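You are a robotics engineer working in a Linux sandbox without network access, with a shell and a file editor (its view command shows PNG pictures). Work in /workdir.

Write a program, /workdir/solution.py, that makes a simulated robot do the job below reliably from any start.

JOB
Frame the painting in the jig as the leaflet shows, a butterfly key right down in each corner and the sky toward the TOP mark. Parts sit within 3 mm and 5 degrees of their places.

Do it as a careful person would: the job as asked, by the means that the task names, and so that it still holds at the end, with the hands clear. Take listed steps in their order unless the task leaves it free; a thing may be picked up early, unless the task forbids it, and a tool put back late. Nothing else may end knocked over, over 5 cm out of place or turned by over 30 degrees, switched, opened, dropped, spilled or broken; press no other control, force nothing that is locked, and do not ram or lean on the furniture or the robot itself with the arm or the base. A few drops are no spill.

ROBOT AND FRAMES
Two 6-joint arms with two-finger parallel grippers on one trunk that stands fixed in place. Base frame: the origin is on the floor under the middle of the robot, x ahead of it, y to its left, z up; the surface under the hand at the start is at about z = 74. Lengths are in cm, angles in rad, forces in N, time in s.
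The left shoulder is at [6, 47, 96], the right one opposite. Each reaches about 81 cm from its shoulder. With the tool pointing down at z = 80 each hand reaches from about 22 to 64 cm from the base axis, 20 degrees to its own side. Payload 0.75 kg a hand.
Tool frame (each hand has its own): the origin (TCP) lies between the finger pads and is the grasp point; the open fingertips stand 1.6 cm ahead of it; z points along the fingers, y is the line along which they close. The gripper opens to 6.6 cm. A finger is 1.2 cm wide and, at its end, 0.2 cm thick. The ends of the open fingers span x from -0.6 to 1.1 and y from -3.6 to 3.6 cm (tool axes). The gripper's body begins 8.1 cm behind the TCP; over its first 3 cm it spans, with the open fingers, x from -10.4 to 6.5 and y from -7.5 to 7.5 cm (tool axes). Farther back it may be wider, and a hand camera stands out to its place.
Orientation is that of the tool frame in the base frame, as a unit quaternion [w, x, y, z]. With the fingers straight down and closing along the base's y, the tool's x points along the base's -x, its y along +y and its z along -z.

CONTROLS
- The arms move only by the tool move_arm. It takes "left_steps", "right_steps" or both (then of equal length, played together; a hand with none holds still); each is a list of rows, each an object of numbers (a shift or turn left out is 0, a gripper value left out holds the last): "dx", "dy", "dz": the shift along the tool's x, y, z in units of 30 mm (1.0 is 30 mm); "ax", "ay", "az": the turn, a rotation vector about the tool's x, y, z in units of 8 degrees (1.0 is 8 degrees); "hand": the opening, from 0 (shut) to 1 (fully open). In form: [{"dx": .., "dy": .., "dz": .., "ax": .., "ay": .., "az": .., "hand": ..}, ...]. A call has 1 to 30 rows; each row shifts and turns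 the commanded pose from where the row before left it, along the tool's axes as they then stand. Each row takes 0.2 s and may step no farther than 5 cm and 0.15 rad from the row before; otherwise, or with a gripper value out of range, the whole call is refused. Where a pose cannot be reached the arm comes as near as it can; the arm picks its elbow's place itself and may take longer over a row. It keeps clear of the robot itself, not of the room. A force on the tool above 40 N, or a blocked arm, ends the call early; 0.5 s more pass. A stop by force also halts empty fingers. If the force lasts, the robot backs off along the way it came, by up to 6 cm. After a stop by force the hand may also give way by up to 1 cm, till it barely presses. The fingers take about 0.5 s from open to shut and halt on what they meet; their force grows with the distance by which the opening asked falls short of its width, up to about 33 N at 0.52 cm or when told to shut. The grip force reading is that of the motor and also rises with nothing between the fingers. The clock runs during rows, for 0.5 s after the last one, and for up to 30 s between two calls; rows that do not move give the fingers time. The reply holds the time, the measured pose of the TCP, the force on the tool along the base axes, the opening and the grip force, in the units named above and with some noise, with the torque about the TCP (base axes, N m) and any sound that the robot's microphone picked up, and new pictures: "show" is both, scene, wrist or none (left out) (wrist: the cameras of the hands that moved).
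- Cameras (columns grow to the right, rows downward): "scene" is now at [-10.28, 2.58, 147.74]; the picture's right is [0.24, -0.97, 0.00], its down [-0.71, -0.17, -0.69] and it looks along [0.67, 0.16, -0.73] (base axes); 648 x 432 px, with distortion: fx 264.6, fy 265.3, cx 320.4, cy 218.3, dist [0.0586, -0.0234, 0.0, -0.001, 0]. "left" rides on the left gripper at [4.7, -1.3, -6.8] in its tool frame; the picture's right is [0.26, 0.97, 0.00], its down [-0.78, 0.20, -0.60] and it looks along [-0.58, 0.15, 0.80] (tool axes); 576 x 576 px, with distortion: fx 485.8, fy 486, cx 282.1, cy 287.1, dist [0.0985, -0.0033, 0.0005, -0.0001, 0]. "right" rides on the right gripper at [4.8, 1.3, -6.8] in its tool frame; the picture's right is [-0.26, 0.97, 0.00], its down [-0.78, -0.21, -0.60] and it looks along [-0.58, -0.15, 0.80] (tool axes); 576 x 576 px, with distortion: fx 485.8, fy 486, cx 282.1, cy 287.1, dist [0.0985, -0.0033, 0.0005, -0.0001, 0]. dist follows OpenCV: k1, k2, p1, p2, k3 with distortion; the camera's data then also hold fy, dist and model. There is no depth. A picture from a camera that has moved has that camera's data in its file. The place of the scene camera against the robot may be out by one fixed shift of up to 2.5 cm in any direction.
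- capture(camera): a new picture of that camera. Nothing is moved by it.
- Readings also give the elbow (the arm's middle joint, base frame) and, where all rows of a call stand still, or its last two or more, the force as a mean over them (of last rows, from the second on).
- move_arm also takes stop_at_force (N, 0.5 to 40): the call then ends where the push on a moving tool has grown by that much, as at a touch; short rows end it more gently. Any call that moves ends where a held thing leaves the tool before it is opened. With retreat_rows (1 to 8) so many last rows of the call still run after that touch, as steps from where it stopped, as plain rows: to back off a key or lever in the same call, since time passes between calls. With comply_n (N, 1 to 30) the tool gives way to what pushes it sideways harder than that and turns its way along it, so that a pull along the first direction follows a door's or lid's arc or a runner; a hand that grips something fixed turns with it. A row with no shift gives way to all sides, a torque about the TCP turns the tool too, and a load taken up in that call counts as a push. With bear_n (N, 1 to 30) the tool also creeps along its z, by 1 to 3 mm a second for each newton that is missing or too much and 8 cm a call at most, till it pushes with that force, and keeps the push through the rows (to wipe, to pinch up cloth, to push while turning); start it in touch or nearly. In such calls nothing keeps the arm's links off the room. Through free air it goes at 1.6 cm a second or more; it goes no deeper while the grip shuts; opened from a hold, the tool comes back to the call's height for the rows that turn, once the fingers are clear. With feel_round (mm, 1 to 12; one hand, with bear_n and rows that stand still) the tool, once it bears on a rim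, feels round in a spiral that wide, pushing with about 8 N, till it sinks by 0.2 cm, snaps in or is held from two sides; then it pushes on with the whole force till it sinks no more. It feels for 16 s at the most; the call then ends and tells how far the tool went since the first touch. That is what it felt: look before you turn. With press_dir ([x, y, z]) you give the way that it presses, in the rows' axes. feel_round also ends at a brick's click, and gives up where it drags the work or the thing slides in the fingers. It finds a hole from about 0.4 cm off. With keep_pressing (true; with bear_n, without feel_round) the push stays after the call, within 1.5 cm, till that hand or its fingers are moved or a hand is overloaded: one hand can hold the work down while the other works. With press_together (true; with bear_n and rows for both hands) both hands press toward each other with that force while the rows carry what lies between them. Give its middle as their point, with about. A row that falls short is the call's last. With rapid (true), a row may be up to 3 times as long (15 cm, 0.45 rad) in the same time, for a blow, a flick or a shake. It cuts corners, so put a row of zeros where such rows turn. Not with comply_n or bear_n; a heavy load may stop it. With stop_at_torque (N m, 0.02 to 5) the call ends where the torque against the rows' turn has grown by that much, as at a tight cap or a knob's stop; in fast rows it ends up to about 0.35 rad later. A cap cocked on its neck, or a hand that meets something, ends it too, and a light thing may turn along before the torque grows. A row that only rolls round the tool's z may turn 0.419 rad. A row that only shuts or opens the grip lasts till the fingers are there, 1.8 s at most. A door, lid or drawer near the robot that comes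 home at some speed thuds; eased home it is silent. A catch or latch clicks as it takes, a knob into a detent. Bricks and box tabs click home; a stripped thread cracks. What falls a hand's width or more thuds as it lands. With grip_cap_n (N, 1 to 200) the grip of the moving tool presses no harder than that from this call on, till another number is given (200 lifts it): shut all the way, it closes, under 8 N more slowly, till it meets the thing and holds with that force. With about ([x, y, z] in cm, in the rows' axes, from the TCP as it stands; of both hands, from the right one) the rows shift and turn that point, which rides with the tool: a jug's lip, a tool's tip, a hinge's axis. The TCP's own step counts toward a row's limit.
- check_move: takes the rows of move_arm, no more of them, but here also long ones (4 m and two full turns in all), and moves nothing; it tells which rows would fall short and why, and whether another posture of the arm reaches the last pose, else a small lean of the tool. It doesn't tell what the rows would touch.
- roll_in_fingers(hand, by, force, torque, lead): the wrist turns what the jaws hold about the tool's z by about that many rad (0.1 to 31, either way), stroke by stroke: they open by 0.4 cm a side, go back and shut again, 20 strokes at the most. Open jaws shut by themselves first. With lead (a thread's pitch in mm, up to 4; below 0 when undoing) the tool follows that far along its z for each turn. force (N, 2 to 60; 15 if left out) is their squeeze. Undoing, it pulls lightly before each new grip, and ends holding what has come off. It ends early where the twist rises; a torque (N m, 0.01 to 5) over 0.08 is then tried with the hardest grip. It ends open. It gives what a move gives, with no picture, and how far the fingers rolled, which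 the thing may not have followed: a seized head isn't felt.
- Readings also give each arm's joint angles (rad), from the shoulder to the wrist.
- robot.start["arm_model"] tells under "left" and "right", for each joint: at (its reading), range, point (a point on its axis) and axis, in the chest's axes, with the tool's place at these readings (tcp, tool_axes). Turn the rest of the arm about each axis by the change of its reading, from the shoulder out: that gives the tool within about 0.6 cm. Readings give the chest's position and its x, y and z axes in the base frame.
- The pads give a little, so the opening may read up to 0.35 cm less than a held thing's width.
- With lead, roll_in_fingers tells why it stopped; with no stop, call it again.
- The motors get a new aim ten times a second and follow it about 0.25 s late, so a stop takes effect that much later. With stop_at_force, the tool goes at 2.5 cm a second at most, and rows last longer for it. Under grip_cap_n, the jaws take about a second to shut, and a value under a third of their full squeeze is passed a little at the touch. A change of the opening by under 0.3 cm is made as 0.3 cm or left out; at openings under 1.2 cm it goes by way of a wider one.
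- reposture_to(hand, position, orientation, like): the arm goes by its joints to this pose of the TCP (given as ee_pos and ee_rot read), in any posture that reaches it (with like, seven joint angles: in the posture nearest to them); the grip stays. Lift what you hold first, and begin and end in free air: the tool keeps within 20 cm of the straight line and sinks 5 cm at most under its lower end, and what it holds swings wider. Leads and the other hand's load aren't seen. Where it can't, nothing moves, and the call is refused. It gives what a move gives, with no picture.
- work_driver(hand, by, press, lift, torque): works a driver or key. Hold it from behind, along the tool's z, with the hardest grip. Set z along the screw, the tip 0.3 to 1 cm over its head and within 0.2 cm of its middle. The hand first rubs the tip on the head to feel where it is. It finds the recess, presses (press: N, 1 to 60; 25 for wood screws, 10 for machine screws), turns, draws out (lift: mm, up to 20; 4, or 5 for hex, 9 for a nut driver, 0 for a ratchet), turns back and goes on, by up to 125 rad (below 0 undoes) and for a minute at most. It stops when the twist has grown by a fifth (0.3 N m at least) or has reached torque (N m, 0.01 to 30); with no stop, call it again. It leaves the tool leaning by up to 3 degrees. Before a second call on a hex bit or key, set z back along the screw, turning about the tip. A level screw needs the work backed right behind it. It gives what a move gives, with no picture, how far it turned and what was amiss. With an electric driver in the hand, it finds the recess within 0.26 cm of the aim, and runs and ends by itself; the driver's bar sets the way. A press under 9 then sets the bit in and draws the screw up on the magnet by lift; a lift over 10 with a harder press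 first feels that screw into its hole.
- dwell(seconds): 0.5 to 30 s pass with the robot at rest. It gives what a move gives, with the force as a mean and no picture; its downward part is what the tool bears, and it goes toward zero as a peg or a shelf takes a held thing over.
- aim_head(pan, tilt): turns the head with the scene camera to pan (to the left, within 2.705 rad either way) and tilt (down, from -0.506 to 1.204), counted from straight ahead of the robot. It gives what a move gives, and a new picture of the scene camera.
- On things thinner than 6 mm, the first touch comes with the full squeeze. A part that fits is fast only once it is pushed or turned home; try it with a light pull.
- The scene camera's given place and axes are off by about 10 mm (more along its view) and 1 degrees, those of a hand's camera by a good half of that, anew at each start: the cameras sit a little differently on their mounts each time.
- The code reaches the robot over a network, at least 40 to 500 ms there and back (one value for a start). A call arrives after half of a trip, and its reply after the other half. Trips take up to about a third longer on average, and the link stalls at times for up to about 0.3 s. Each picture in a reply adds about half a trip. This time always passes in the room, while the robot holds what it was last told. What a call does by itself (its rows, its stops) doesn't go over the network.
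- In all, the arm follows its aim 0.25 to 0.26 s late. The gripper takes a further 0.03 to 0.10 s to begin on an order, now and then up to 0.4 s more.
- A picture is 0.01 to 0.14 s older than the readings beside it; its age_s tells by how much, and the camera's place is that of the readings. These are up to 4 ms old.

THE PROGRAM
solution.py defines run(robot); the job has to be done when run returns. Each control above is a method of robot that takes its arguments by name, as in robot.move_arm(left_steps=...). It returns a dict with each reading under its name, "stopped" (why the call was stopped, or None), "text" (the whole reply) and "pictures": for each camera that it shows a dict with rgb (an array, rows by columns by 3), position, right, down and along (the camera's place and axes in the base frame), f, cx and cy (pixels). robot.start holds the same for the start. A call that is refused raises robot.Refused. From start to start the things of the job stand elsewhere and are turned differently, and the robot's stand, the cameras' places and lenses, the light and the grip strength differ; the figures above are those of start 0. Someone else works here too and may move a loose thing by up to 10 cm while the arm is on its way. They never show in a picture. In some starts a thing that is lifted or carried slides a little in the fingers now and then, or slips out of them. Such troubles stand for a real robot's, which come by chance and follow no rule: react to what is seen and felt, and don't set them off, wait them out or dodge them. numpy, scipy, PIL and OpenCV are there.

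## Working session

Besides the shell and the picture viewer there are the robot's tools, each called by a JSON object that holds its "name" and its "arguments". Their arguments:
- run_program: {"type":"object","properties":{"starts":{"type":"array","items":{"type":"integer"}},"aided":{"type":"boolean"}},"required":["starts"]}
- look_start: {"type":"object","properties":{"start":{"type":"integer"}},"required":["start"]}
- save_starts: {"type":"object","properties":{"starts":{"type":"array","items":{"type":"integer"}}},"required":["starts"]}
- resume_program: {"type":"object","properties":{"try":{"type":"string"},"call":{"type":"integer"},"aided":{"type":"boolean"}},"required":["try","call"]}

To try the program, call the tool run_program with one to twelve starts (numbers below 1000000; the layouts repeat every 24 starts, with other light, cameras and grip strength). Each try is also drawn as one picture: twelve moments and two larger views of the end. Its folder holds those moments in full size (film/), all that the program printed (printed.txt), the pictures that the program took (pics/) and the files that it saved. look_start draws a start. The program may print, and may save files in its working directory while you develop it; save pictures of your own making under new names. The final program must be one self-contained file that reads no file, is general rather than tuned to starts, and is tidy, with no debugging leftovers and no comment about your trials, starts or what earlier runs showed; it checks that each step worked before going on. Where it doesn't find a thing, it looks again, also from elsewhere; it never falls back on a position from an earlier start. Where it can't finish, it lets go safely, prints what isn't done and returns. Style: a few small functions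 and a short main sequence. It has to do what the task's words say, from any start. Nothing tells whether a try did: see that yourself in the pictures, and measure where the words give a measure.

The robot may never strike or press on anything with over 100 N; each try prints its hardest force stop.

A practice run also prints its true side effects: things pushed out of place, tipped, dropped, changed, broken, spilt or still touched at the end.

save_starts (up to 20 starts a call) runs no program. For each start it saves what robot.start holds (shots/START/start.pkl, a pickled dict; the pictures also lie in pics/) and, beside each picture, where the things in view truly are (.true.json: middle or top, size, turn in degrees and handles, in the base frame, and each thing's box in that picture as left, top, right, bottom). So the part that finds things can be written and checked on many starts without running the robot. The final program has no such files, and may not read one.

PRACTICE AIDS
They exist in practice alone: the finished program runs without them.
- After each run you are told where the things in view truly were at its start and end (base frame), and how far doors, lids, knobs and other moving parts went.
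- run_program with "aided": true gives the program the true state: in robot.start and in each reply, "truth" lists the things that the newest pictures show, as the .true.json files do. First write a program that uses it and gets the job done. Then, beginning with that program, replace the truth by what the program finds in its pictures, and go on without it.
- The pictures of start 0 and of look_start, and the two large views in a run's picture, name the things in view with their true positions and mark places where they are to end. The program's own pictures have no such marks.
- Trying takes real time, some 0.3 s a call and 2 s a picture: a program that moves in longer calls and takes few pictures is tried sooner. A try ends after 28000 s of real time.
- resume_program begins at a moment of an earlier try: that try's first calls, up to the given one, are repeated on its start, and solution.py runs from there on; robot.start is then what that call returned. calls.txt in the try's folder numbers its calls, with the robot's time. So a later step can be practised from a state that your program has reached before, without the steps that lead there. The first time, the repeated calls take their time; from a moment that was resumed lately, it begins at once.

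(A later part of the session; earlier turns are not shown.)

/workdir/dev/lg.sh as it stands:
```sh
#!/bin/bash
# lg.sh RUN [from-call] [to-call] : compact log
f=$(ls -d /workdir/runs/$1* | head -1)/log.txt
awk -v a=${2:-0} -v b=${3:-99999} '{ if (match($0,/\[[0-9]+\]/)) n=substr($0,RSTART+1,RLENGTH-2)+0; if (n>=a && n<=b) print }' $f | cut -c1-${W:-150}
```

```bash
cd /workdir; cat src/z_main.py; cat src/h_bench.py
```

```text
# ---------------------------------------------------------------- the job

def nearly_home(bench, part, place):
    beside, above = misfit(bench, part, place)
    return part.kind is place.kind and part.doubt <= SEEN and beside < 0.45 and above < (1.25 if part.kind is KEYS else 0.75)


def bring(bench, place):
    """Put a part down at its place, by way of the table if need be. Tells the arm and the part."""
    for part in bench.loose:
        if not part.on_table() and nearly_home(bench, part, place) and not (part.misfits and plan(bench, [part], place)):
            return bench.arms[0], part
    for _ in range(6):
        part, arm, grip, way = next_leg(bench, place)
        pick(bench, arm, part, grip)
        put(bench, arm, way)
        if way.name == place.name:
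            return arm, part
    raise Trouble(f"the {place.kind.name} cannot be handed on")


def seat(bench, arm, part, place):
    """See to it that a part sits right at its place, and note it as fitted."""
    if not (seat_key if part.kind is KEYS else seat_flat)(bench, arm, part, place):
        part.misfits += 1
        if part.misfits < 3 or not nearly_home(bench, part, place):
            raise Trouble(f"the {place.name} does not sit right")
        print(f"The {place.name} may not sit quite right.")
    bench.loose.remove(part)
    bench.fitted[place.name] = part


def review(bench, places):
    """Seat some parts anew, for they may have been knocked."""
    for place in places:
        bench.loose.append(bench.fitted.pop(place.name))
        seat(bench, bench.arms[0], bench.loose[-1], place)


def empty_hands(bench):
    """Leave both hands empty and clear of things. Tells whether a part had to be set aside."""
    holding = False
    for arm in bench.arms:
        if arm.held and arm.slipped:
            bench.lose(let_go(bench, arm))
        elif arm.tool()[2, 3] < TABLE + 6.3:
            rise(arm)
        if arm.held:
            put(bench, arm, set_aside(bench, arm))
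            holding = True
    return holding


def fill_next(bench):
    """Clear up after any trouble, then fill the first place that is empty."""
    if empty_hands(bench):
        review(bench, bench.unkeyed())
    while bench.fallen:
        lost = bench.fallen.pop()
        if bench.missing(lost.kind) > 0 and not find_fallen(bench, lost):
            bench.unfound.append(lost)
    place = bench.unfilled()[0]
    seat(bench, *bring(bench, place), place)
    if not bench.unfilled():
        review(bench, [other for other in PICTURE if other is not place])


def note_trouble(bench, trouble):
    """Count a setback. What was lost and not found may be in the way, or be needed now, so it is sought again."""
    print(f"At the {bench.unfilled()[0].name}: {trouble}")
    bench.setbacks[bench.unfilled()[0].name] += 1
    if isinstance(trouble, DeadEnd) or any(arm.held and not arm.slipped for arm in bench.arms):
        bench.fallen, bench.unfound = bench.fallen + bench.unfound, []


def withdraw(bench):
    for _ in range(3):
        try:
            empty_hands(bench)
            for arm in bench.arms:
                route(bench, arm, park_pose(arm))
            return
        except Trouble as trouble:
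            print("On withdrawing:", trouble)


def run(robot):
    bench, patience, ready = Bench(robot), 24, False
    while bench.unfilled() and patience > 0:
        try:
            if not ready:
                get_bearings(bench)
                ready = True
            fill_next(bench)
        except (Trouble, ValueError) as trouble:
            note_trouble(bench, trouble)
            patience -= 9 if isinstance(trouble, DeadEnd) else 1
    withdraw(bench)
    if bench.unfilled():
        print("Not done:", ", ".join(place.name for place in bench.unfilled()))
# ---------------------------------------------------------------- the job and what is known of it

SEEN, GLIMPSED = 0.35, 1.5  # how far off a loose part may be when a hand camera, or only the head, has seen it

# Where a part goes, in the jig's frame; its offsets from there at the last look and when it is let go;
# how far beside that way it may be; the rails that it rests on.
Place = namedtuple("Place", "name kind pose way slack rails")


def rail_place(name, quarter):
    along_blocks, between_mitres = [(0, -0.02, 1.05), (0, -0.07, 0)], [(0, -0.36, 2.0), (0, 0.03, 0)]
    return Place(name, RAILS, turn(2, quarter * np.pi / 2) @ shift(y=-HALF),
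                 along_blocks if quarter % 2 else between_mitres, 0.13, ())


def key_place(name, angle, *rails):
    pose = turn(2, angle * DEG) @ planar(HALF * np.sqrt(2) - SOCKET_FROM_TIP, 0, SOCKET_FLOOR, np.pi / 2)
    return Place(name, KEYS, pose, [(0, 0, 1.37), (0, 0, 0.55)], 0.08, rails)


def straight_down(place):
    """The same place, reached without any care for what is next to it."""
    return place._replace(way=np.outer((1, 0), place.pose[2, :3]), slack=0.5)


TOP, BOTTOM, LEFT, RIGHT = FRAME = (rail_place("top rail", 1), rail_place("bottom rail", 3),
                                    rail_place("left rail", 2), rail_place("right rail", 0))
SOCKETS = (key_place("top right key", -45, TOP, RIGHT), key_place("top left key", 45, TOP, LEFT),
           key_place("bottom right key", -135, BOTTOM, RIGHT), key_place("bottom left key", 135, BOTTOM, LEFT))
PICTURE = (Place("barn panel", BARNS, shift(0, 3, LEDGE_TOP), [(0, 0, 1.2), (0, 0, 0.1)], 0.13, FRAME),
           Place("spruce panel", SPRUCES, shift(0, -3, LEDGE_TOP), [(0, -0.03, 1.2), (0, 0.02, 0.65)], 0.13, FRAME))
PLACES = (*FRAME, *SOCKETS, *PICTURE)


class Part:
    """A rail, key or panel. `doubt` is how far off its pose may be."""

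    def __init__(self, kind, pose, doubt):
        self.kind, self.shape, self.pose, self.doubt = kind, kind.shape, pose, doubt
        self.misfits = 0  # how often it has been found not to sit right

    def middle(self):
        return carry(self.pose, self.shape.middle)

    def spun(self, spin):
        """Its pose after a turn about its middle by a rotation vector."""
        return screw(np.r_[0, 0, 0, spin], self.middle()) @ self.pose

    def on_table(self):
        return np.allclose(self.pose, self.shape.resting(self.pose, TABLE), atol=1e-3)

    def play(self, doubt, rise=0.0):
        """Twists by which it may lie elsewhere on its floor, or be lifted off it."""
        half = self.shape.size / 2
        turns = 0.6 * np.array([rise, rise, doubt]) / np.maximum(half[[1, 0, 0]], (1.1, 1.1, 2.5))
        return wobble(planar(*self.middle(), yaw_of(self.pose)), [doubt, doubt, rise], turns)


class Bench:
    """The arms, the jig, the parts and what else stands about."""

    def __init__(self, robot):
        self.robot = robot
        self.arms = [Arm(robot, "left"), Arm(robot, "right")]
        self.jig, self.extent, self.head_fix = None, np.zeros(GRID.shape[:2], bool), np.eye(4)
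        self.obstacles = np.full(GRID.shape[:2], TABLE + 16, np.float32)
        self.loose, self.fitted = [], {}
        self.fallen, self.unfound = [], []
        self.lost_at, self.key_fell, self.setbacks = np.zeros(3), False, Counter()

    def fixed(self):
        return [self.jig, *self.fitted.values()] if self.jig else []

    def bodies(self, without=None):
        return [body for body in self.fixed() + self.loose if body is not without]

    def unfilled(self):
        return [place for place in PLACES if place.name not in self.fitted]

    def unkeyed(self):
        """The places of the fitted rails that no key holds yet."""
        keyed = {rail.name for place in SOCKETS if place.name in self.fitted for rail in place.rails}
        return [place for place in FRAME if place.name in self.fitted and place.name not in keyed]

    def missing(self, kind):
        """How many parts of a kind are not accounted for."""
        known = [*self.fitted.values(), *(part for part in self.loose if part.doubt <= SEEN)]
        return sum(place.kind is kind for place in PLACES) - sum(part.kind is kind for part in known)

    def known(self, without=None):
        return [body for body in self.bodies(without) if getattr(body, "doubt", 0) <= SEEN]

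    def lose(self, part):
        """Keep of a part only where it last was. If that was not on the table, it may have fallen anyhow."""
        self.lost_at = part.middle()
        self.loose = [other for other in self.loose if other is not part]
        self.fitted = {name: other for name, other in self.fitted.items() if other is not part}
        if part.on_table():
            self.loose.append(Part(part.kind, part.pose, GLIMPSED))
        else:
            self.fallen.append(part)
            self.key_fell |= part.kind is KEYS

    def goal(self, place):
        """Where a part belongs, given how the jig and the rails under it lie."""
        frames = [self.fitted[rail.name].pose @ inv(rail.pose) for rail in place.rails] or [self.jig.pose]
        return flattened(np.mean(frames, axis=0), self.jig.pose[2, 3]) @ place.pose

    def room(self, without=None):
        """Height maps with a tight, an easy and a wide margin round everything.

        The head overrates low things, so the tight map takes them to be no higher than the parts.
        """
        low = cv2.erode(np.minimum(self.obstacles, TABLE + 2), disc(0.5 / CELL))
        least = np.where(self.extent & (self.obstacles < TABLE + 8), low, self.obstacles)
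        return [cv2.dilate(raised(floor, self.bodies(without)), disc(margin / CELL))
                for floor, margin in ((least, 0.25), (self.obstacles, 0.75), (self.obstacles, 2))]


def overlaps(part, bodies, share=0.1):
    """Whether more than a share of a part, seen from above, lies over one of some bodies."""
    middle = part.shape.middle
    inside = np.concatenate([middle + size * (part.shape.points[::3] - middle) for size in (0.3, 0.6, 0.8)])
    inside = carry(part.pose, inside)
    for body in bodies:
        inside[:, 2] = carry(body.pose, body.shape.solids[0].mean(0))[2]
        if (body.shape.gap(carry(inv(body.pose), inside)) < 0).mean() > share:
            return True
    return False


def clearance(part, bodies):
    """How far a part is from the nearest of some bodies or the table; below zero where it reaches into one."""
    points = carry(part.pose, part.shape.points)
    return min(points[:, 2].min() - TABLE, *(b.shape.gap(carry(inv(b.pose), points)).min() for b in bodies))


def flattened(pose, z):
    return planar(pose[0, 3], pose[1, 3], z, yaw_of(pose))


def apart(a, b):
    return norm(a[:2, 3] - b[:2, 3])


# ---------------------------------------------------------------- looking with a hand

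MATCH = 0.42  # least score of a true match


def matches(fit, least=MATCH):
    return fit.score > least and fit.count >= 20


def in_sight(picture, body, border=4):
    """The share of a body that lies within a picture."""
    return picture.shows(picture.project(carry(body.pose, body.shape.points)), border).mean()


def in_hand(arm):
    if arm.held:
        arm.held.pose = arm.tool() @ arm.grip
    return [arm.held] if arm.held else []


def check_grip(bench, arm, picture):
    """Measure how the held part sits in the fingers: about as it was taken, unless it has slid."""
    tool, best = arm.tool(), None
    job = picture, [Body(arm.held.shape, tool @ arm.taken)], [*fingers(tool, arm.gap), *bench.fitted.values()]
    for play, rock in ((1, 2.5 if arm.held.kind is KEYS else 1), (4, 4), (10, 7)):
        modes = wobble(tool @ shift(TIP[0], 0, 1.2), [0.1 * play, 0.06, 0.08 * play],
                       np.array([rock, 1.5 * play, rock]) * DEG)
        fit = align([job], modes)
        if matches(fit, best.score + 0.05 if best else MATCH):
            best, arm.grip = fit, inv(tool) @ fit.motion @ job[1][0].pose
            arm.taken = arm.grip if play > 1 else arm.taken
        if fit.score > 0.65:
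            break


def expect(bench, arm, picture, part):
    """Match a rail that should lie in the jig. Give up a free one if a good view shows nothing like it there."""
    fit = align([(picture, [part], bench.bodies(part) + in_hand(arm))], part.play(0.12))
    free = part in bench.loose + [bench.fitted[place.name] for place in bench.unkeyed()]
    if free and picture.anchored and fit.count > 120 and fit.score < 0.31:
        bench.lose(part)
        raise Trouble(f"a {part.kind.name} in the jig has been shifted")
    return fit


def check_hand(bench, arm, picture):
    """Measure where the hand is from the jig and what is in it, and then how the rails have shifted."""
    fit = align([(picture, bench.fixed(), bench.loose + in_hand(arm))], arm.modes())
    picture.anchored = matches(fit, 0.36) and fit.count >= 40
    if not picture.anchored:
        return
    rails = [part for part in bench.fitted.values() if part.kind is RAILS and in_sight(picture, part) > 0.08]
    arm.learn(picture, fit, wobble(arm.tool(), 0.15, 0.5 * DEG) if rails else STILL)
    for body, play in [(bench.jig, STILL)] * bool(rails) + [(rail, rail.play(0.12)) for rail in rails]:
        fit = align([(picture, [body], bench.bodies(body) + in_hand(arm))], np.r_[arm.modes(), play])
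        if matches(fit) and fit.count > 60:
            arm.learn(picture, fit, play)
    for rail in rails:
        fit = expect(bench, arm, picture, rail)
        if matches(fit) and fit.count > 60:
            rail.pose = fit.motion @ rail.pose


def stands_out(picture, body, others):
    """Whether a picture shows a body in a warmer colour than the table, and no timber round about it."""
    colours = against_table(picture)
    warmth, free = colours[..., 0] - colours[..., 2], picture.clear & ~picture.silhouette(others, 3)
    around = picture.silhouette([body], 12) & ~picture.silhouette([body], 5) & free
    return (np.median(warmth[picture.silhouette([body]) & picture.clear]) > 0.03
            and (warmth[around] > 0.14).sum() <= 0.25 * around.sum())


def pale_on_rails(bench, picture, least=1.6):
    """Mask of the pixels that should show a fitted rail, but are much paler than most of those."""
    rails = picture.silhouette([part for part in bench.fitted.values() if part.kind is RAILS]) & picture.clear
    light = picture.smooth.mean(-1)
    return rails & (light > least * np.median(light[rails])) if rails.any() else rails


def is_socket(bench, picture, key):
    """Whether what looks like a key is only the dark socket of its shape."""
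    rails = [part for part in bench.fitted.values() if part.kind is RAILS]
    both = picture.silhouette([key]) & picture.silhouette(rails) & picture.clear
    return both.sum() > 200 and pale_on_rails(bench, picture, 1.3)[both].mean() < 0.25


def check_in_jig(bench, picture, part, floor, doubt):
    """Measure how a part lies in the jig: flat on its floor, unless the picture clearly tells otherwise."""
    def attempt(guess, rise):
        fit = align([(picture, [guess], bench.bodies(part))], guess.play(doubt, rise))
        return fit, Body(part.shape, fit.motion @ guess.pose)

    fit, found = attempt(Part(part.kind, flattened(part.pose, floor), SEEN), 0)
    other, askew = attempt(part, 0.08 if part.kind is KEYS else 0.3)
    lift = (carry(askew.pose, part.shape.corners) - part.shape.corners)[:, 2].max() - floor
    if other.score > fit.score + 0.05 and (lift > 0.17 or not matches(fit, 0.5)):
        fit, found = other, askew
    if not (picture.anchored and matches(fit)):
        return False
    if part.kind is KEYS and (fit.score < 0.5 or is_socket(bench, picture, found)):
        return False
    part.pose = found.pose
    return True


def name_panel(picture, part):
    """Give a panel the motif and the way up that its colours show."""
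    colours, mixes = against_table(picture), RANDOM.dirichlet(np.full(4, 0.5), 300)

    def agreement(kind, pose):
        total = 0
        for colour, weight, outline in kind.patches:
            pixels = picture.project(carry(pose, mixes @ level(outline, PANEL_HEIGHT)))
            u, v = pixels[picture.shows(pixels)].round().astype(int).T
            total += weight * likeness(colours[v, u], colour).sum()
        return total

    ways = itertools.product((BARNS, SPRUCES), (part.pose, part.pose @ turn(2, np.pi)))
    part.kind, part.pose = max(ways, key=lambda way: agreement(*way))


def unexplained(bench, picture):
    """Mask of the pixels that show neither edges of known things, nor known keys, nor the jig's bolts and label."""
    known, drawn = bench.known(), np.zeros(picture.rgb.shape[:2], np.uint8)
    u, v = picture.project(Outline(picture, known, [], np.eye(4)).points).round().astype(int).T
    drawn[v, u] = 1
    covered = picture.silhouette([Body(TRIMMINGS, bench.jig.pose), *(b for b in known if b.shape is KEY)], 3)
    return ~covered & (cv2.dilate(drawn, disc(3)) == 0)


def is_fallen_key(bench, picture, key):
    """Whether a key that is matched at a socket is pale, and one elsewhere has edges that nothing known has."""
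    if any(norm((carry(bench.jig.pose, place.pose[:3, 3]) - key.middle())[:2]) < 1 for place in SOCKETS):
        return not is_socket(bench, picture, key)
    outline = Outline(picture, [key], bench.known(), np.eye(4))
    pixels = picture.project(outline.points)
    offsets, strengths = outline.edges(pixels, 1.5)
    return np.mean(strengths * np.exp(-offsets ** 2) * picture.shows(pixels, mask=unexplained(bench, picture))) > 0.35


def is_new_part(bench, picture, part, found, fit, flat):
    """Whether a first match is beyond doubt: it rests on enough edges, takes up free room, and has its colour."""
    behind_something = lookup(cv2.erode(bench.obstacles, disc(3.5 / CELL)), found.middle()) > TABLE + 9
    if (fit.score - 0.3) * np.sqrt(fit.count) < 2.3 or behind_something:
        return False
    if flat:
        return (not overlaps(found, bench.known(part))
                and (part.kind is not KEYS or fit.score > 0.6 or stands_out(picture, found, bench.bodies(part))))
    return -0.4 < clearance(found, bench.known(part)) < 0.6 and (part.kind is not KEYS or is_fallen_key(bench, picture, found))


OVERTURNED = shift(z=KEY_HEIGHT) @ turn(0, np.pi)


def check_part(bench, arm, picture, part, guesses=None, flat=True):
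    """Measure where a loose part lies, starting from some guesses. The table tells the hand's height too."""
    flat, new = flat and part.on_table(), part.doubt > SEEN
    rise = 0 if flat else 0.25 * part.doubt * np.sqrt(part.shape.size[0])

    def attempt(pose):
        guess = Part(part.kind, pose, part.doubt)
        fit = align([(picture, [guess], bench.bodies(part))], np.r_[arm.modes(), guess.play(part.doubt, rise)])
        return fit, Part(part.kind, fit.motion @ pose, part.doubt)

    fit, found = max(map(attempt, guesses or [part.pose]), key=lambda pair: pair[0].score * (pair[0].count >= 45))
    if part.kind is KEYS and (bench.key_fell or found.pose[2, 2] < 0.9):
        other = attempt(inv(fit.motion) @ found.pose @ OVERTURNED)
        if other[0].score > fit.score + 0.02:
            fit, found = other
    if fit.score < (0.52 if new else 0.47) or fit.count < 45:
        return False
    if new and not is_new_part(bench, picture, part, found, fit, flat):
        return False
    if flat:
        seen, guess = inv(picture.pose) @ found.pose, Part(part.kind, inv(fit.motion) @ found.pose, SEEN)
        arm.learn(picture, fit, guess.play(2 * part.doubt, 0.02))
        found.pose = picture.pose @ seen
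    resting = part.shape.resting(found.pose, TABLE)
    lift = np.abs(carry(found.pose - resting, part.shape.corners)[:, 2]).max()
    part.pose, part.doubt = resting if flat or lift < 0.5 else found.pose, SEEN
    if new and part.shape is PANEL:
        name_panel(picture, part)
    return True


def observe(bench, arm):
    """Take a picture with a hand and learn from it how that hand and its load stand."""
    picture = arm.look()
    if arm.held:
        check_grip(bench, arm, picture)
    picture.blank(fingers(arm.tool(), arm.gap) + in_hand(arm))
    check_hand(bench, arm, picture)
    in_hand(arm)
    return picture
```

```bash
cd /workdir; grep -n "RESULT\|TROUBLE\|####" runs/040_start149/log.txt | sed 's/  */ /g' | cut -c1-150
```

```text
1:[213] #### fill top right key t=435 real=3
187: [251] RESULT top right key (0, 0, 0) tip 0.53 depth 0.70 H -0.07 pitch [0. 0. 0.]
215: [261] RESULT top right key (0, 0.12, 0) tip -0.05 depth -0.01 pitch [ 1. -0. 0.]
243: [271] RESULT top right key (0, -0.12, 0) tip -0.11 depth -0.01 pitch [ 1. -0. 0.]
262: [276] RESULT top right key (0.12, 0, 0) tip -0.08 depth -0.02 pitch [ 1. -0. 0.]
315: [297] RESULT top right key (-0.12, 0, 0) tip -0.08 depth -0.02 pitch [ 1. -0. 0.]
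353: [314] RESULT top right key (0, 0, 3) tip -0.07 depth -0.01 pitch [ 0. -0. -0.]
413: [336] RESULT top right key (0, 0, -3) tip -0.06 depth -0.03 pitch [-0. -0. -1.]
442: [348] RESULT top right key (0, 0, 0) tip -0.11 depth -0.01 pitch [ 1. -0. -0.]
472: [362] RESULT top right key (0, 0.12, 0) tip -0.05 depth -0.02 pitch [ 0. -0. -0.]
515: [376] RESULT top right key (0, -0.12, 0) tip -0.07 depth -0.02 pitch [ 0. -0. -0.]
559: [392] RESULT top right key (0.12, 0, 0) tip -0.03 depth 0.06 pitch [ 0. 1. -1.]
579: [399] RESULT top right key (-0.12, 0, 0) tip -0.02 depth 0.06 pitch [ 1. 1. -0.]
598: [404] RESULT top right key (0, 0, 3) tip -0.02 depth 0.06 pitch [ 0. 1. -1.]
643: [427] TROUBLE something is in the way of the key
644:[427] #### fill top right key t=856 real=373
837: [508] RESULT top right key (0, 0, 0) tip 0.29 depth 0.41 H -0.04 pitch [-0. 9. -0.]
862: [518] TROUBLE the right hand cannot reach there
863:[518] #### fill top right key t=1042 real=519
1055: [575] RESULT top right key (0, 0, 0) tip -0.07 depth 0.63 pitch [-1. 0. -0.]
1076: [584] RESULT top right key (0, 0.12, 0) tip -0.10 depth 0.75 pitch [-2. 2. -1.]
1124: [608] RESULT top right key (0, -0.12, 0) tip 0.06 depth 0.78 pitch [-2. 1. -1.]
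1153: [620] RESULT top right key (0.12, 0, 0) tip -0.11 depth 0.74 pitch [-1. 2. -1.]
1176: [629] RESULT top right key (-0.12, 0, 0) tip -0.03 depth 0.76 pitch [-2. 2. -1.]
1205: [641] RESULT top right key (0, 0, 3) tip -0.13 depth 0.73 pitch [-2. 2. -1.]
1273: [667] RESULT top right key (0, 0, -3) tip -0.06 depth 0.83 pitch [-2. 2. -1.]
1320: [681] RESULT top right key (0, 0, 0) tip -0.06 depth 0.82 pitch [-2. 2. -1.]
1377: [701] RESULT top right key (0, 0.12, 0) tip 0.55 depth 0.63 H -0.03 pitch [0. 0. 0.]
1465: [723] RESULT top right key (0, -0.12, 0) tip -0.06 depth 0.60 pitch [-1. -0. -0.]
1492: [728] RESULT top right key (0.12, 0, 0) tip 0.17 depth 0.57 pitch [-3. 1. 0.]
1604: [756] RESULT top right key (-0.12, 0, 0) tip 0.36 depth 0.48 W 0.27 H -0.05 pitch [0. 0. 0.]
1605: [756] TROUBLE the key sits so that the hand has no room to put it down
1606:[756] #### fill top right key t=1527 real=985
1761: [809] RESULT top right key (0, 0, 0) tip -0.06 depth 0.69 pitch [-2. 2. -1.]
1792: [821] RESULT top right key (0, 0.12, 0) tip -0.05 depth 0.69 pitch [-2. 1. -1.]
1820: [831] RESULT top right key (0, -0.12, 0) tip -0.04 depth 0.61 pitch [-0. 4. 0.]
1884: [850] RESULT top right key (0.12, 0, 0) tip -0.07 depth 0.66 pitch [-0. 5. -0.]
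1919: [862] RESULT top right key (-0.12, 0, 0) tip -0.06 depth 0.80 pitch [0. 3. 0.]
2004: [893] RESULT top right key (0, 0, 3) tip -0.07 depth 0.65 pitch [-0. 5. -0.]
2069: [914] RESULT top right key (0, 0, -3) tip -0.06 depth 0.66 pitch [-0. 5. -0.]
2106: [930] RESULT top right key (0, 0, 0) tip -0.05 depth 0.77 pitch [2. 4. 1.]
2152: [947] RESULT top right key (0, 0.12, 0) tip -0.06 depth 0.75 pitch [2. 4. 1.]
2153: [947] TROUBLE the right hand cannot reach there
2154:[947] #### fill top right key t=1913 real=1323
2363: [1029] RESULT top right key (0, 0, 0) tip 0.38 depth 0.53 H -0.06 pitch [0. 0. 0.]
2377: [1034] TROUBLE the right hand cannot reach there
2378:[1034] #### fill top right key t=2082 real=1460
2460: [1061] TROUBLE the right rail does not sit right
2461:[1061] #### fill right rail t=2139 real=1511
2527:[1103] #### fill top right key t=2213 real=1566
2632: [1142] RESULT top right key (0, 0, 0) tip -0.05 depth 0.67 pitch [-1. 0. -0.]
2661: [1154] RESULT top right key (0, 0.12, 0) tip -0.06 depth 0.67 pitch [-1. 1. -0.]
2713: [1172] RESULT top right key (0, -0.12, 0) tip 0.42 depth 0.55 H -0.12 pitch [0. 0. 0.]
2755: [1186] RESULT top right key (0.12, 0, 0) tip -0.07 depth 0.13 pitch [-0. 0. -0.]
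2786: [1199] RESULT top right key (-0.12, 0, 0) tip 0.03 depth 0.11 pitch [-0. 0. -0.]
2854: [1223] RESULT top right key (0, 0, 3) tip -0.08 depth 0.11 pitch [-0. 0. -0.]
2932: [1246] RESULT top right key (0, 0, -3) tip -0.02 depth 0.08 pitch [ 1. 1. -0.]
2959: [1251] RESULT top right key (0, 0, 0) tip -0.00 depth 0.09 pitch [ 0. 1. -0.]
2986: [1256] RESULT top right key (0, 0.12, 0) tip -0.12 depth 0.07 pitch [ 0. 1. -0.]
2987: [1256] TROUBLE the right hand cannot reach there
2988:[1256] #### fill top right key t=2531 real=1850
3150: [1319] RESULT top right key (0, 0, 0) tip -0.02 depth 0.69 pitch [-2. -0. -1.]
3194: [1335] RESULT top right key (0, 0.12, 0) tip -0.02 depth 0.74 pitch [ 1. -2. 0.]
3236: [1359] RESULT top right key (0, -0.12, 0) tip 0.66 depth 0.74 H -0.03 pitch [0. 0. 0.]
3271: [1370] RESULT top right key (0.12, 0, 0) tip -0.05 depth 0.07 pitch [-1. 2. 0.]
3303: [1380] RESULT top right key (-0.12, 0, 0) tip -0.08 depth 0.04 pitch [-1. 3. 0.]
3346: [1399] RESULT top right key (0, 0, 3) tip -0.13 depth 0.05 pitch [-1. 2. 0.]
3412: [1422] RESULT top right key (0, 0, -3) tip -0.05 depth 0.05 pitch [-1. 3. -0.]
3436: [1433] RESULT top right key (0, 0, 0) tip -0.10 depth 0.02 pitch [-1. 3. -0.]
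3482: [1450] RESULT top right key (0, 0.12, 0) tip -0.12 depth 0.05 pitch [-0. 3. -0.]
3517: [1466] RESULT top right key (0, -0.12, 0) tip -0.12 depth 0.03 pitch [-1. 3. -0.]
3562: [1481] RESULT top right key (0.12, 0, 0) tip -0.15 depth 0.03 pitch [-1. 3. -0.]
3597: [1493] RESULT top right key (-0.12, 0, 0) tip -0.12 depth 0.01 pitch [-1. 3. -0.]
3679: [1522] RESULT top right key (0, 0, 3) tip -0.11 depth 0.03 pitch [-0. 3. -0.]
3715: [1536] RESULT top right key (0, 0, -3) tip -0.12 depth 0.02 pitch [-1. 3. -0.]
3801:[1574] #### fill top left key t=3172 real=2376
3961: [1635] RESULT top left key (0, 0, 0) tip -0.03 depth 0.28 pitch [0. 0. 0.]
4056: [1665] RESULT top left key (0, 0.12, 0) tip 0.18 depth 0.26 pitch [ 0. -7. -2.]
4099: [1677] RESULT top left key (0, -0.12, 0) tip 0.27 depth 0.25 H -0.00 pitch [-1. 0. 1.]
4123: [1684] RESULT top left key (0.12, 0, 0) tip -0.01 depth -0.01 pitch [-1. 0. 1.]
4149: [1695] RESULT top left key (-0.12, 0, 0) tip -0.06 depth -0.03 pitch [-0. 0. 0.]
4192: [1706] RESULT top left key (0, 0, 3) tip -0.04 depth -0.02 pitch [-0. -0. 0.]
4255: [1723] RESULT top left key (0, 0, -3) tip 0.03 depth 0.07 pitch [-0. -1. 0.]
4278: [1728] RESULT top left key (0, 0, 0) tip -0.11 depth 0.07 pitch [-0. -1. 0.]
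4331: [1742] RESULT top left key (0, 0.12, 0) tip 0.02 depth 0.01 pitch [ 0. 0. -1.]
4364: [1750] RESULT top left key (0, -0.12, 0) tip -0.03 depth -0.00 pitch [ 0. -0. -0.]
4437: [1770] RESULT top left key (0.12, 0, 0) tip -0.11 depth 0.00 pitch [ 0. -0. -0.]
4492: [1788] RESULT top left key (-0.12, 0, 0) tip -0.05 depth 0.00 pitch [-0. -0. -0.]
4515: [1793] RESULT top left key (0, 0, 3) tip -0.06 depth 0.01 pitch [-0. -0. -0.]
4569: [1809] RESULT top left key (0, 0, -3) tip -0.06 depth 0.02 pitch [-0. -2. -0.]
4655:[1848] #### fill top left key t=3764 real=2894
4885: [1940] RESULT top left key (0, 0, 0) tip -0.06 depth 0.59 pitch [-0. 0. 0.]
4949: [1959] RESULT top left key (0, 0.12, 0) tip -0.07 depth 0.54 pitch [-1. 0. 0.]
4967: [1964] RESULT top left key (0, -0.12, 0) tip -0.07 depth 0.38 pitch [0. 0. 0.]
5002: [1976] RESULT top left key (0.12, 0, 0) tip -0.12 depth 0.42 pitch [-0. -0. 0.]
5066: [1996] RESULT top left key (-0.12, 0, 0) tip 0.30 depth 0.33 H -0.07 pitch [0. 0. 0.]
5090: [2003] RESULT top left key (0, 0, 3) tip -0.14 depth -0.05 pitch [0. 1. 0.]
5134: [2016] RESULT top left key (0, 0, -3) tip -0.03 depth -0.04 pitch [0. 0. 0.]
5179: [2031] RESULT top left key (0, 0, 0) tip -0.06 depth -0.05 pitch [-0. 0. -0.]
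5213: [2041] RESULT top left key (0, 0.12, 0) tip -0.07 depth -0.05 pitch [ 0. 0. -0.]
5247: [2051] RESULT top left key (0, -0.12, 0) tip -0.07 depth -0.04 pitch [ 0. -0. -0.]
5283: [2065] RESULT top left key (0.12, 0, 0) tip -0.06 depth -0.04 pitch [ 0. -0. -0.]
5316: [2073] RESULT top left key (-0.12, 0, 0) tip -0.07 depth -0.04 pitch [ 0. -0. -0.]
5361: [2088] RESULT top left key (0, 0, 3) tip -0.07 depth -0.04 pitch [ 0. -0. 0.]
5384: [2093] RESULT top left key (0, 0, -3) tip -0.02 depth -0.05 pitch [0. 0. 0.]
5489:[2132] #### fill top left key t=4384 real=3440
5726: [2197] RESULT top left key (0, 0, 0) tip -0.17 depth 0.54 pitch [-2. 0. 2.]
5801: [2221] RESULT top left key (0, 0.12, 0) tip -0.08 depth 0.56 pitch [-0. -2. 1.]
5856: [2240] RESULT top left key (0, -0.12, 0) tip 0.43 depth 0.53 H -0.13 pitch [0. 0. 0.]
5900: [2253] RESULT top left key (0.12, 0, 0) tip -0.17 depth -0.05 pitch [ 0. 0. -0.]
5955: [2271] RESULT top left key (-0.12, 0, 0) tip -0.10 depth -0.05 pitch [ 1. -0. -1.]
5997: [2284] RESULT top left key (0, 0, 3) tip -0.08 depth -0.04 pitch [ 1. -0. -1.]
6032: [2296] RESULT top left key (0, 0, -3) tip -0.08 depth -0.04 pitch [ 1. -0. -1.]
6077: [2311] RESULT top left key (0, 0, 0) tip -0.07 depth -0.05 pitch [ 1. -1. -1.]
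6110: [2319] RESULT top left key (0, 0.12, 0) tip -0.08 depth -0.04 pitch [ 1. -1. -1.]
6154: [2332] RESULT top left key (0, -0.12, 0) tip -0.06 depth -0.05 pitch [ 1. -1. -1.]
6178: [2339] RESULT top left key (0.12, 0, 0) tip -0.07 depth -0.05 pitch [ 1. -1. -1.]
6211: [2347] RESULT top left key (-0.12, 0, 0) tip -0.06 depth -0.06 pitch [ 2. -1. -1.]
6244: [2355] RESULT top left key (0, 0, 3) tip -0.07 depth -0.03 pitch [ 2. -3. -1.]
6268: [2362] RESULT top left key (0, 0, -3) tip -0.09 depth -0.02 pitch [ 1. -4. -1.]
6368:[2399] #### fill bottom right key t=4942 real=3959
6455: [2437] RESULT bottom right key (0, 0, 0) tip -0.14 depth 0.76 pitch [-1. 1. -1.]
6491: [2449] RESULT bottom right key (0, 0.12, 0) tip 0.50 depth 0.59 H -0.09 pitch [0. 0. 0.]
6518: [2457] RESULT bottom right key (0, -0.12, 0) tip -0.11 depth 0.02 pitch [ 0. -0. 0.]
6556: [2474] RESULT bottom right key (0.12, 0, 0) tip -0.13 depth 0.02 pitch [ 0. -0. 0.]
6591: [2485] RESULT bottom right key (-0.12, 0, 0) tip -0.14 depth 0.02 pitch [ 0. -0. 0.]
6618: [2493] RESULT bottom right key (0, 0, 3) tip -0.11 depth 0.02 pitch [ 0. -0. 0.]
6638: [2500] RESULT bottom right key (0, 0, -3) tip -0.13 depth 0.02 pitch [ 0. -0. 0.]
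6665: [2508] RESULT bottom right key (0, 0, 0) tip -0.12 depth 0.02 pitch [ 0. -0. 0.]
6693: [2518] RESULT bottom right key (0, 0.12, 0) tip -0.13 depth 0.01 pitch [ 0. -0. 0.]
6721: [2528] RESULT bottom right key (0, -0.12, 0) tip -0.13 depth 0.01 pitch [ 0. -0. 0.]
6766: [2546] RESULT bottom right key (0.12, 0, 0) tip -0.12 depth 0.01 pitch [ 0. -0. 0.]
6794: [2556] RESULT bottom right key (-0.12, 0, 0) tip -0.15 depth 0.01 pitch [ 0. -0. 0.]
6814: [2563] RESULT bottom right key (0, 0, 3) tip -0.11 depth 0.01 pitch [ 0. -0. 0.]
6842: [2573] RESULT bottom right key (0, 0, -3) tip -0.18 depth 0.02 pitch [ 0. -0. 0.]
6900:[2596] #### fill bottom left key t=5351 real=4313
6912:[2596] #### end t=5351 real=4313
```

```bash
cd /workdir; W=170 dev/lg.sh 040 236 275 | sed 's/  */ /g' | grep -v "align R\|align J " | head -70
```

```text
 [236] =align K pic236 s0.79 n185 d[ 0.07 0.05 -0.09] r[-0.6 -0.3 -0.3]
 [236] =align JRRRR pic236 s0.61 n1128 d[0.07 0.05 0.04] r[ 0.2 -0.2 0.1]
 [238] =to r 2.0 off [ 0.09 -0.13 -0.25] [ 0.1 -0.2 -0.2] F[2. 2. 1.]
 [239] =align K pic239 s0.80 n187 d[ 0.07 0.03 -0.08] r[-0.8 -0.4 -0.2]
 [239] =align JRRRR pic239 s0.58 n946 d[0.01 0. 0.06] r[ 0. 0.3 -0. ]
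 [240] =to r 0.8 off [-0.12 -0.03 -0.03] [-0.4 0.2 0. ] F[-4. -3. -0.]
 [242] =to r 0.8 off [0.14 0.03 0.21] [-0.1 -0.1 0.1] F[-2. -3. 0.]
 [244] =to r 0.8 off [-0.16 -0.09 -0.31] [0.1 0.2 0.1] F[2. 1. 1.]
 [246] =to r 0.8 off [-0.02 0.06 -0.11] [-0.4 0.4 0.1] F[-7. -8. 2.]
 [247] =align K pic247 s0.82 n186 d[ 0.07 0.03 -0.08] r[-1. -0.2 -0.1]
 [247] =align JRRRR pic247 s0.59 n816 d[ 0.02 0.01 -0.05] r[ 0.6 -0.5 0.2]
 [247] =line_up (52.77 -12.18 77.16 y43.6 t1.1) truth []
 [247] on r 0.8 off [ 0.03 0.03 -0.02] [-0.7 0.7 -0. ] F[-7. -8. 2.]
 [248] =on r 0.0 off [0.03 0.18 0.4 ] [-0.3 -0.1 -0.1] F[-0. 1. 4.]
 [249] =align K pic249 s0.84 n188 d[ 0.1 0.06 -0.03] r[ 0.6 -1.8 0.1]
 [249] =align JRRRR pic249 s0.62 n796 d[ 0.05 0.01 -0. ] r[ 0.2 -0. -0. ]
 [251] =align K pic251 s0.49 n183 d[0.03 0.22 0.2 ] r[-0.3 3.2 -1.6]
 [251] =align K pic251 s0.79 n193 d[0.06 0.05 0.67] r[ 2. 2.3 -0.9]
 [251] =align JRRRR pic251 s0.57 n686 d[-0.01 0. 0.01] r[ 0.3 -0.2 0.1]
 [251] RESULT top right key (0, 0, 0) tip 0.53 depth 0.70 H -0.07 pitch [0. 0. 0.]
 [253] =to r 0.8 off [ 0.02 -0.07 -0.13] [ 0.1 -0.3 0.3] F[3. 2. 1.]
 [254] =align K pic254 s0.79 n186 d[ 0.01 0.01 -0. ] r[ 0.4 -0.4 -0.1]
 [254] =align JRRRR pic254 s0.71 n667 d[ 0.02 0.03 -0. ] r[ 0.2 -0.1 0. ]
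 [256] =to r 0.8 off [0.2 0.2 0.34] [ 0.3 -0.4 -0.1] F[1. 2. 1.]
 [258] =to r 0.8 off [-0.07 0.03 -0.07] [0.2 0.1 0.1] F[ 2. 4. -1.]
 [259] =align K pic259 s0.80 n184 d[ 0.01 0.01 -0. ] r[ 0.4 -0.3 -0.1]
 [259] =align JRRRR pic259 s0.70 n697 d[ 0.05 0.03 -0.02] r[ 0.2 -0.2 0. ]
 [259] =line_up (52.63 -12.14 77.14 y43.8 t0.6) truth []
 [259] on r 0.8 off [-0.06 0.01 -0.03] [0.1 0.3 0.1] F[ 2. 4. -1.]
 [260] =on r 0.0 off [-0.08 0.04 0.57] [ 0.1 -0.2 -0. ] F[-6. -5. 4.]
 [261] =align K pic261 s0.79 n184 d[ 0.01 0.02 -0. ] r[ 0.5 -0.4 -0.1]
 [261] =align JRRRR pic261 s0.69 n691 d[-0.03 -0.01 0. ] r[ 0.2 -0.1 0. ]
 [261] RESULT top right key (0, 0.12, 0) tip -0.05 depth -0.01 pitch [ 1. -0. 0.]
 [263] =to r 0.8 off [-0.05 -0.07 -0.09] [ 0. 0.2 -0.1] F[2. 3. 1.]
 [264] =align K pic264 s0.79 n184 d[ 0. 0.01 -0. ] r[ 0.4 -0.1 0.1]
 [264] =align JRRRR pic264 s0.69 n631 d[0.05 0.04 0. ] r[ 0.2 -0.1 -0. ]
 [266] =to r 0.8 off [0.17 0.08 0.44] [ 0.6 -0.3 -0.1] F[1. 1. 2.]
 [268] =to r 0.8 off [-0.03 0.01 0.12] [ 0.1 -0.2 -0.1] F[1. 1. 1.]
 [269] =align K pic269 s0.78 n185 d[ 0. 0.01 -0. ] r[ 0.2 -0.1 0.1]
 [269] =align JRRRR pic269 s0.70 n662 d[ 0.03 -0. -0. ] r[ 0.2 -0.1 0. ]
 [269] =line_up (52.84 -12.39 77.33 y43.6 t0.2) truth []
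 [269] on r 0.8 off [ 0.01 -0.05 0.16] [-0.2 -0.1 -0.1] F[1. 1. 1.]
 [270] =on r 0.0 off [-0.06 0.02 0.49] [-0.4 -0.6 0.3] F[ 2. 2. 12.]
 [271] =align K pic271 s0.79 n184 d[ 0.01 0.02 -0.01] r[ 0.6 -0.3 0.1]
 [271] =align JRRRR pic271 s0.54 n636 d[ 0.04 0.04 -0.05] r[ 0.1 -0.1 0. ]
 [271] RESULT top right key (0, -0.12, 0) tip -0.11 depth -0.01 pitch [ 1. -0. 0.]
 [273] =to r 0.8 off [ 0.01 0.03 -0.09] [-0.1 -0.1 0.2] F[3. 2. 1.]
 [274] =align K pic274 s0.79 n185 d[ 0. 0.01 -0. ] r[ 0.3 -0. 0.1]
 [274] =align JRRRR pic274 s0.59 n711 d[0.03 0.02 0.03] r[ 0.1 0.1 -0. ]
 [274] =line_up (52.95 -12.09 77.14 y44.1 t0.6) truth []
 [274] on r 0.8 off [ 0.05 -0. -0.03] [-0.4 0.3 0.2] F[3. 2. 1.]
 [275] =on r 0.0 off [0.03 0.1 0.55] [-0.3 0.1 -0.1] F[-8. -7. 7.]
```

```bash
cd /workdir; f=$(ls -d runs/039_start152); grep -n "STOP" $f/log.txt | head; n=$(grep -n "STOP" $f/log.txt | head -1 | cut -d: -f1); sed -n "$((n-22)),$((n+22))p" $f/log.txt | sed 's/  */ /g' | cut -c1-190
```

```text
208:    [80] STOP stopped in row 5 (left hand): the held thing left the tool; the commanded pose is now the measured one [] 0.0 6.59
718:    [272] STOP stopped in row 1 (left hand): the force on the tool passed its limit at 40 N (the readings are from after the stop); the commanded pose is now the measured one ['stops so far: 1, the hardest at 40 N'] 0.96 3.18
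[69] =fingers_to 6.60 -> 6.59
[70] =align J pic70 s0.74 n415 d[ 0.05 -0.03 0. ] r[0.1 0.1 0.1]
[70] =align R pic70 s0.50 n476 d[0.05 0.04 0. ] r[0. 0. 0.3]
[70] =align R pic70 s0.82 n403 d[ 0.15 0.15 -0.13] r[-0.2 -0.6 -0.2]
[70] =misfit [0.11 0. ] off (0.03 -0.05 0.00 y0.3 t0.0) []
[70] #### fill bottom rail t=142 real=199
[70] pick left rail (39.63 37.79 74.00 y145.7 t0.0) tilt -18 x 0.3 w 3.0 h 1.2
 [71] =route l q[ 0.4 0.5 1.7 -0.12 1.28 -0.21] miss [-0. 2. -4. 3. 1. -2.]
 [72] =align JR pic72 s0.00 n0 d[0. 0. 0.] r[0. 0. 0.]
 [72] =align R pic72 s0.74 n401 d[0.04 0.05 0. ] r[ 0.2 -1. 0.1]
 [72] =check_part True (39.60 37.84 74.00 y145.8 t0.0)
 [73] =to l 3.2 off [ 0.06 0.15 -0.08] [ 0.3 -0. 0.2] F[ 1. -0. 2.]
 [74] =align JR pic74 s0.00 n0 d[0. 0. 0.] r[0. 0. 0.]
 [74] =align R pic74 s0.70 n436 d[ 0.08 -0.06 -0.03] r[ 0. -0.4 -0. ]
 [74] =check_part True (39.63 37.79 74.00 y145.8 t0.0)
 [75] =to l 1.2 off [-0.03 0.03 -0.14] [-0.2 0.2 -0.2] F[-0. 0. 2.]
 [75] on l 1.2 off [-0.03 0.03 -0.14] [-0.2 0.2 -0.2] F[-0. 0. 2.]
 [76] =on l 0.0 off [ 0.01 0.01 -0.02] [-0.1 0.2 -0.3] F[ 1. -0. 2.]
 [77] =fingers_to 0.00 -> 2.89
[78] put bottom rail (39.89 -0.20 75.20 y-89.3 t0.0)
 [79] =align R pic79 s0.83 n283 d[ 0.12 -0.04 0.04] r[ 0.6 -0.2 -0.1]
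 [79] =align JR pic79 s0.00 n0 d[0. 0. 0.] r[0. 0. 0.]
 [80] STOP stopped in row 5 (left hand): the held thing left the tool; the commanded pose is now the measured one [] 0.0 6.59
 [81] TROUBLE the rail slipped out
[81] #### fill bottom rail t=161 real=229
[81] let_go (38.46 38.46 85.76 y145.4 t1.2)
 [82] =fingers_to 1.10 -> 1.11
[83] find_fallen rail [37.24 36.67 86.62]
 [84] =route l q[ 0.52 0.41 1.45 -0.18 1.78 -0.21] miss [-0. -0. -3. 3. 2. -4.]
 [85] =align JR pic85 s0.00 n0 d[0. 0. 0.] r[0. 0. 0.]
 [85] =spot barn panel 0.33@36,52,-165 0.30@34,46,-90 0.28@42,47,-90 0.23@30,47,-120
 [85] =spot spruce panel 0.20@41,48,-120 0.18@35,55,150 0.17@36,49,-135 0.17@46,47,-75
 [85] =spot rail 0.78@40,38,160 0.50@38,41,140 0.49@39,32,20 0.43@33,48,0
 [85] =align R pic85 s0.65 n310 d[-0.45 0.38 0.01] r[ 0.4 -0.1 -7.3]
 [85] =align R pic85 s0.31 n344 d[ 0.1 1.07 -0.15] r[-0. -0. -7.5]
 [85] =is_new_part True s0.65 n310 clear -0.03
 [85] =check_part True (39.25 38.78 74.00 y152.7 t0.0)
 [85] =spot key 0.48@46,52,0 0.38@40,45,0 0.38@31,45,0 0.35@43,45,0
 [85] =align K pic85 s0.26 n89 d[-0.08 0.25 0.01] r[ 0. -0. 9.]
 [85] =align K pic85 s0.20 n85 d[-0.01 -0.38 -0.02] r[-0.1 0. -6.9]
 [85] =align K pic85 s0.18 n92 d[0.18 1.69 0.05] r[ 0.2 -0.1 28.1]
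 [85] =align K pic85 s0.19 n92 d[-0.14 1.69 0.04] r[ 0.2 0. -0.1]
 [85] =align K pic85 s0.19 n91 d[-0.14 1.7 0.04] r[ 0.2 0. -28.8]
 [85] =align K pic85 s0.19 n88 d[ 0.03 -0.09 -0. ] r[-0. -0. -4.4]
 [85] =align K pic85 s0.21 n80 d[-0.7 0.1 -0. ] r[0. 0.1 0.2]
```

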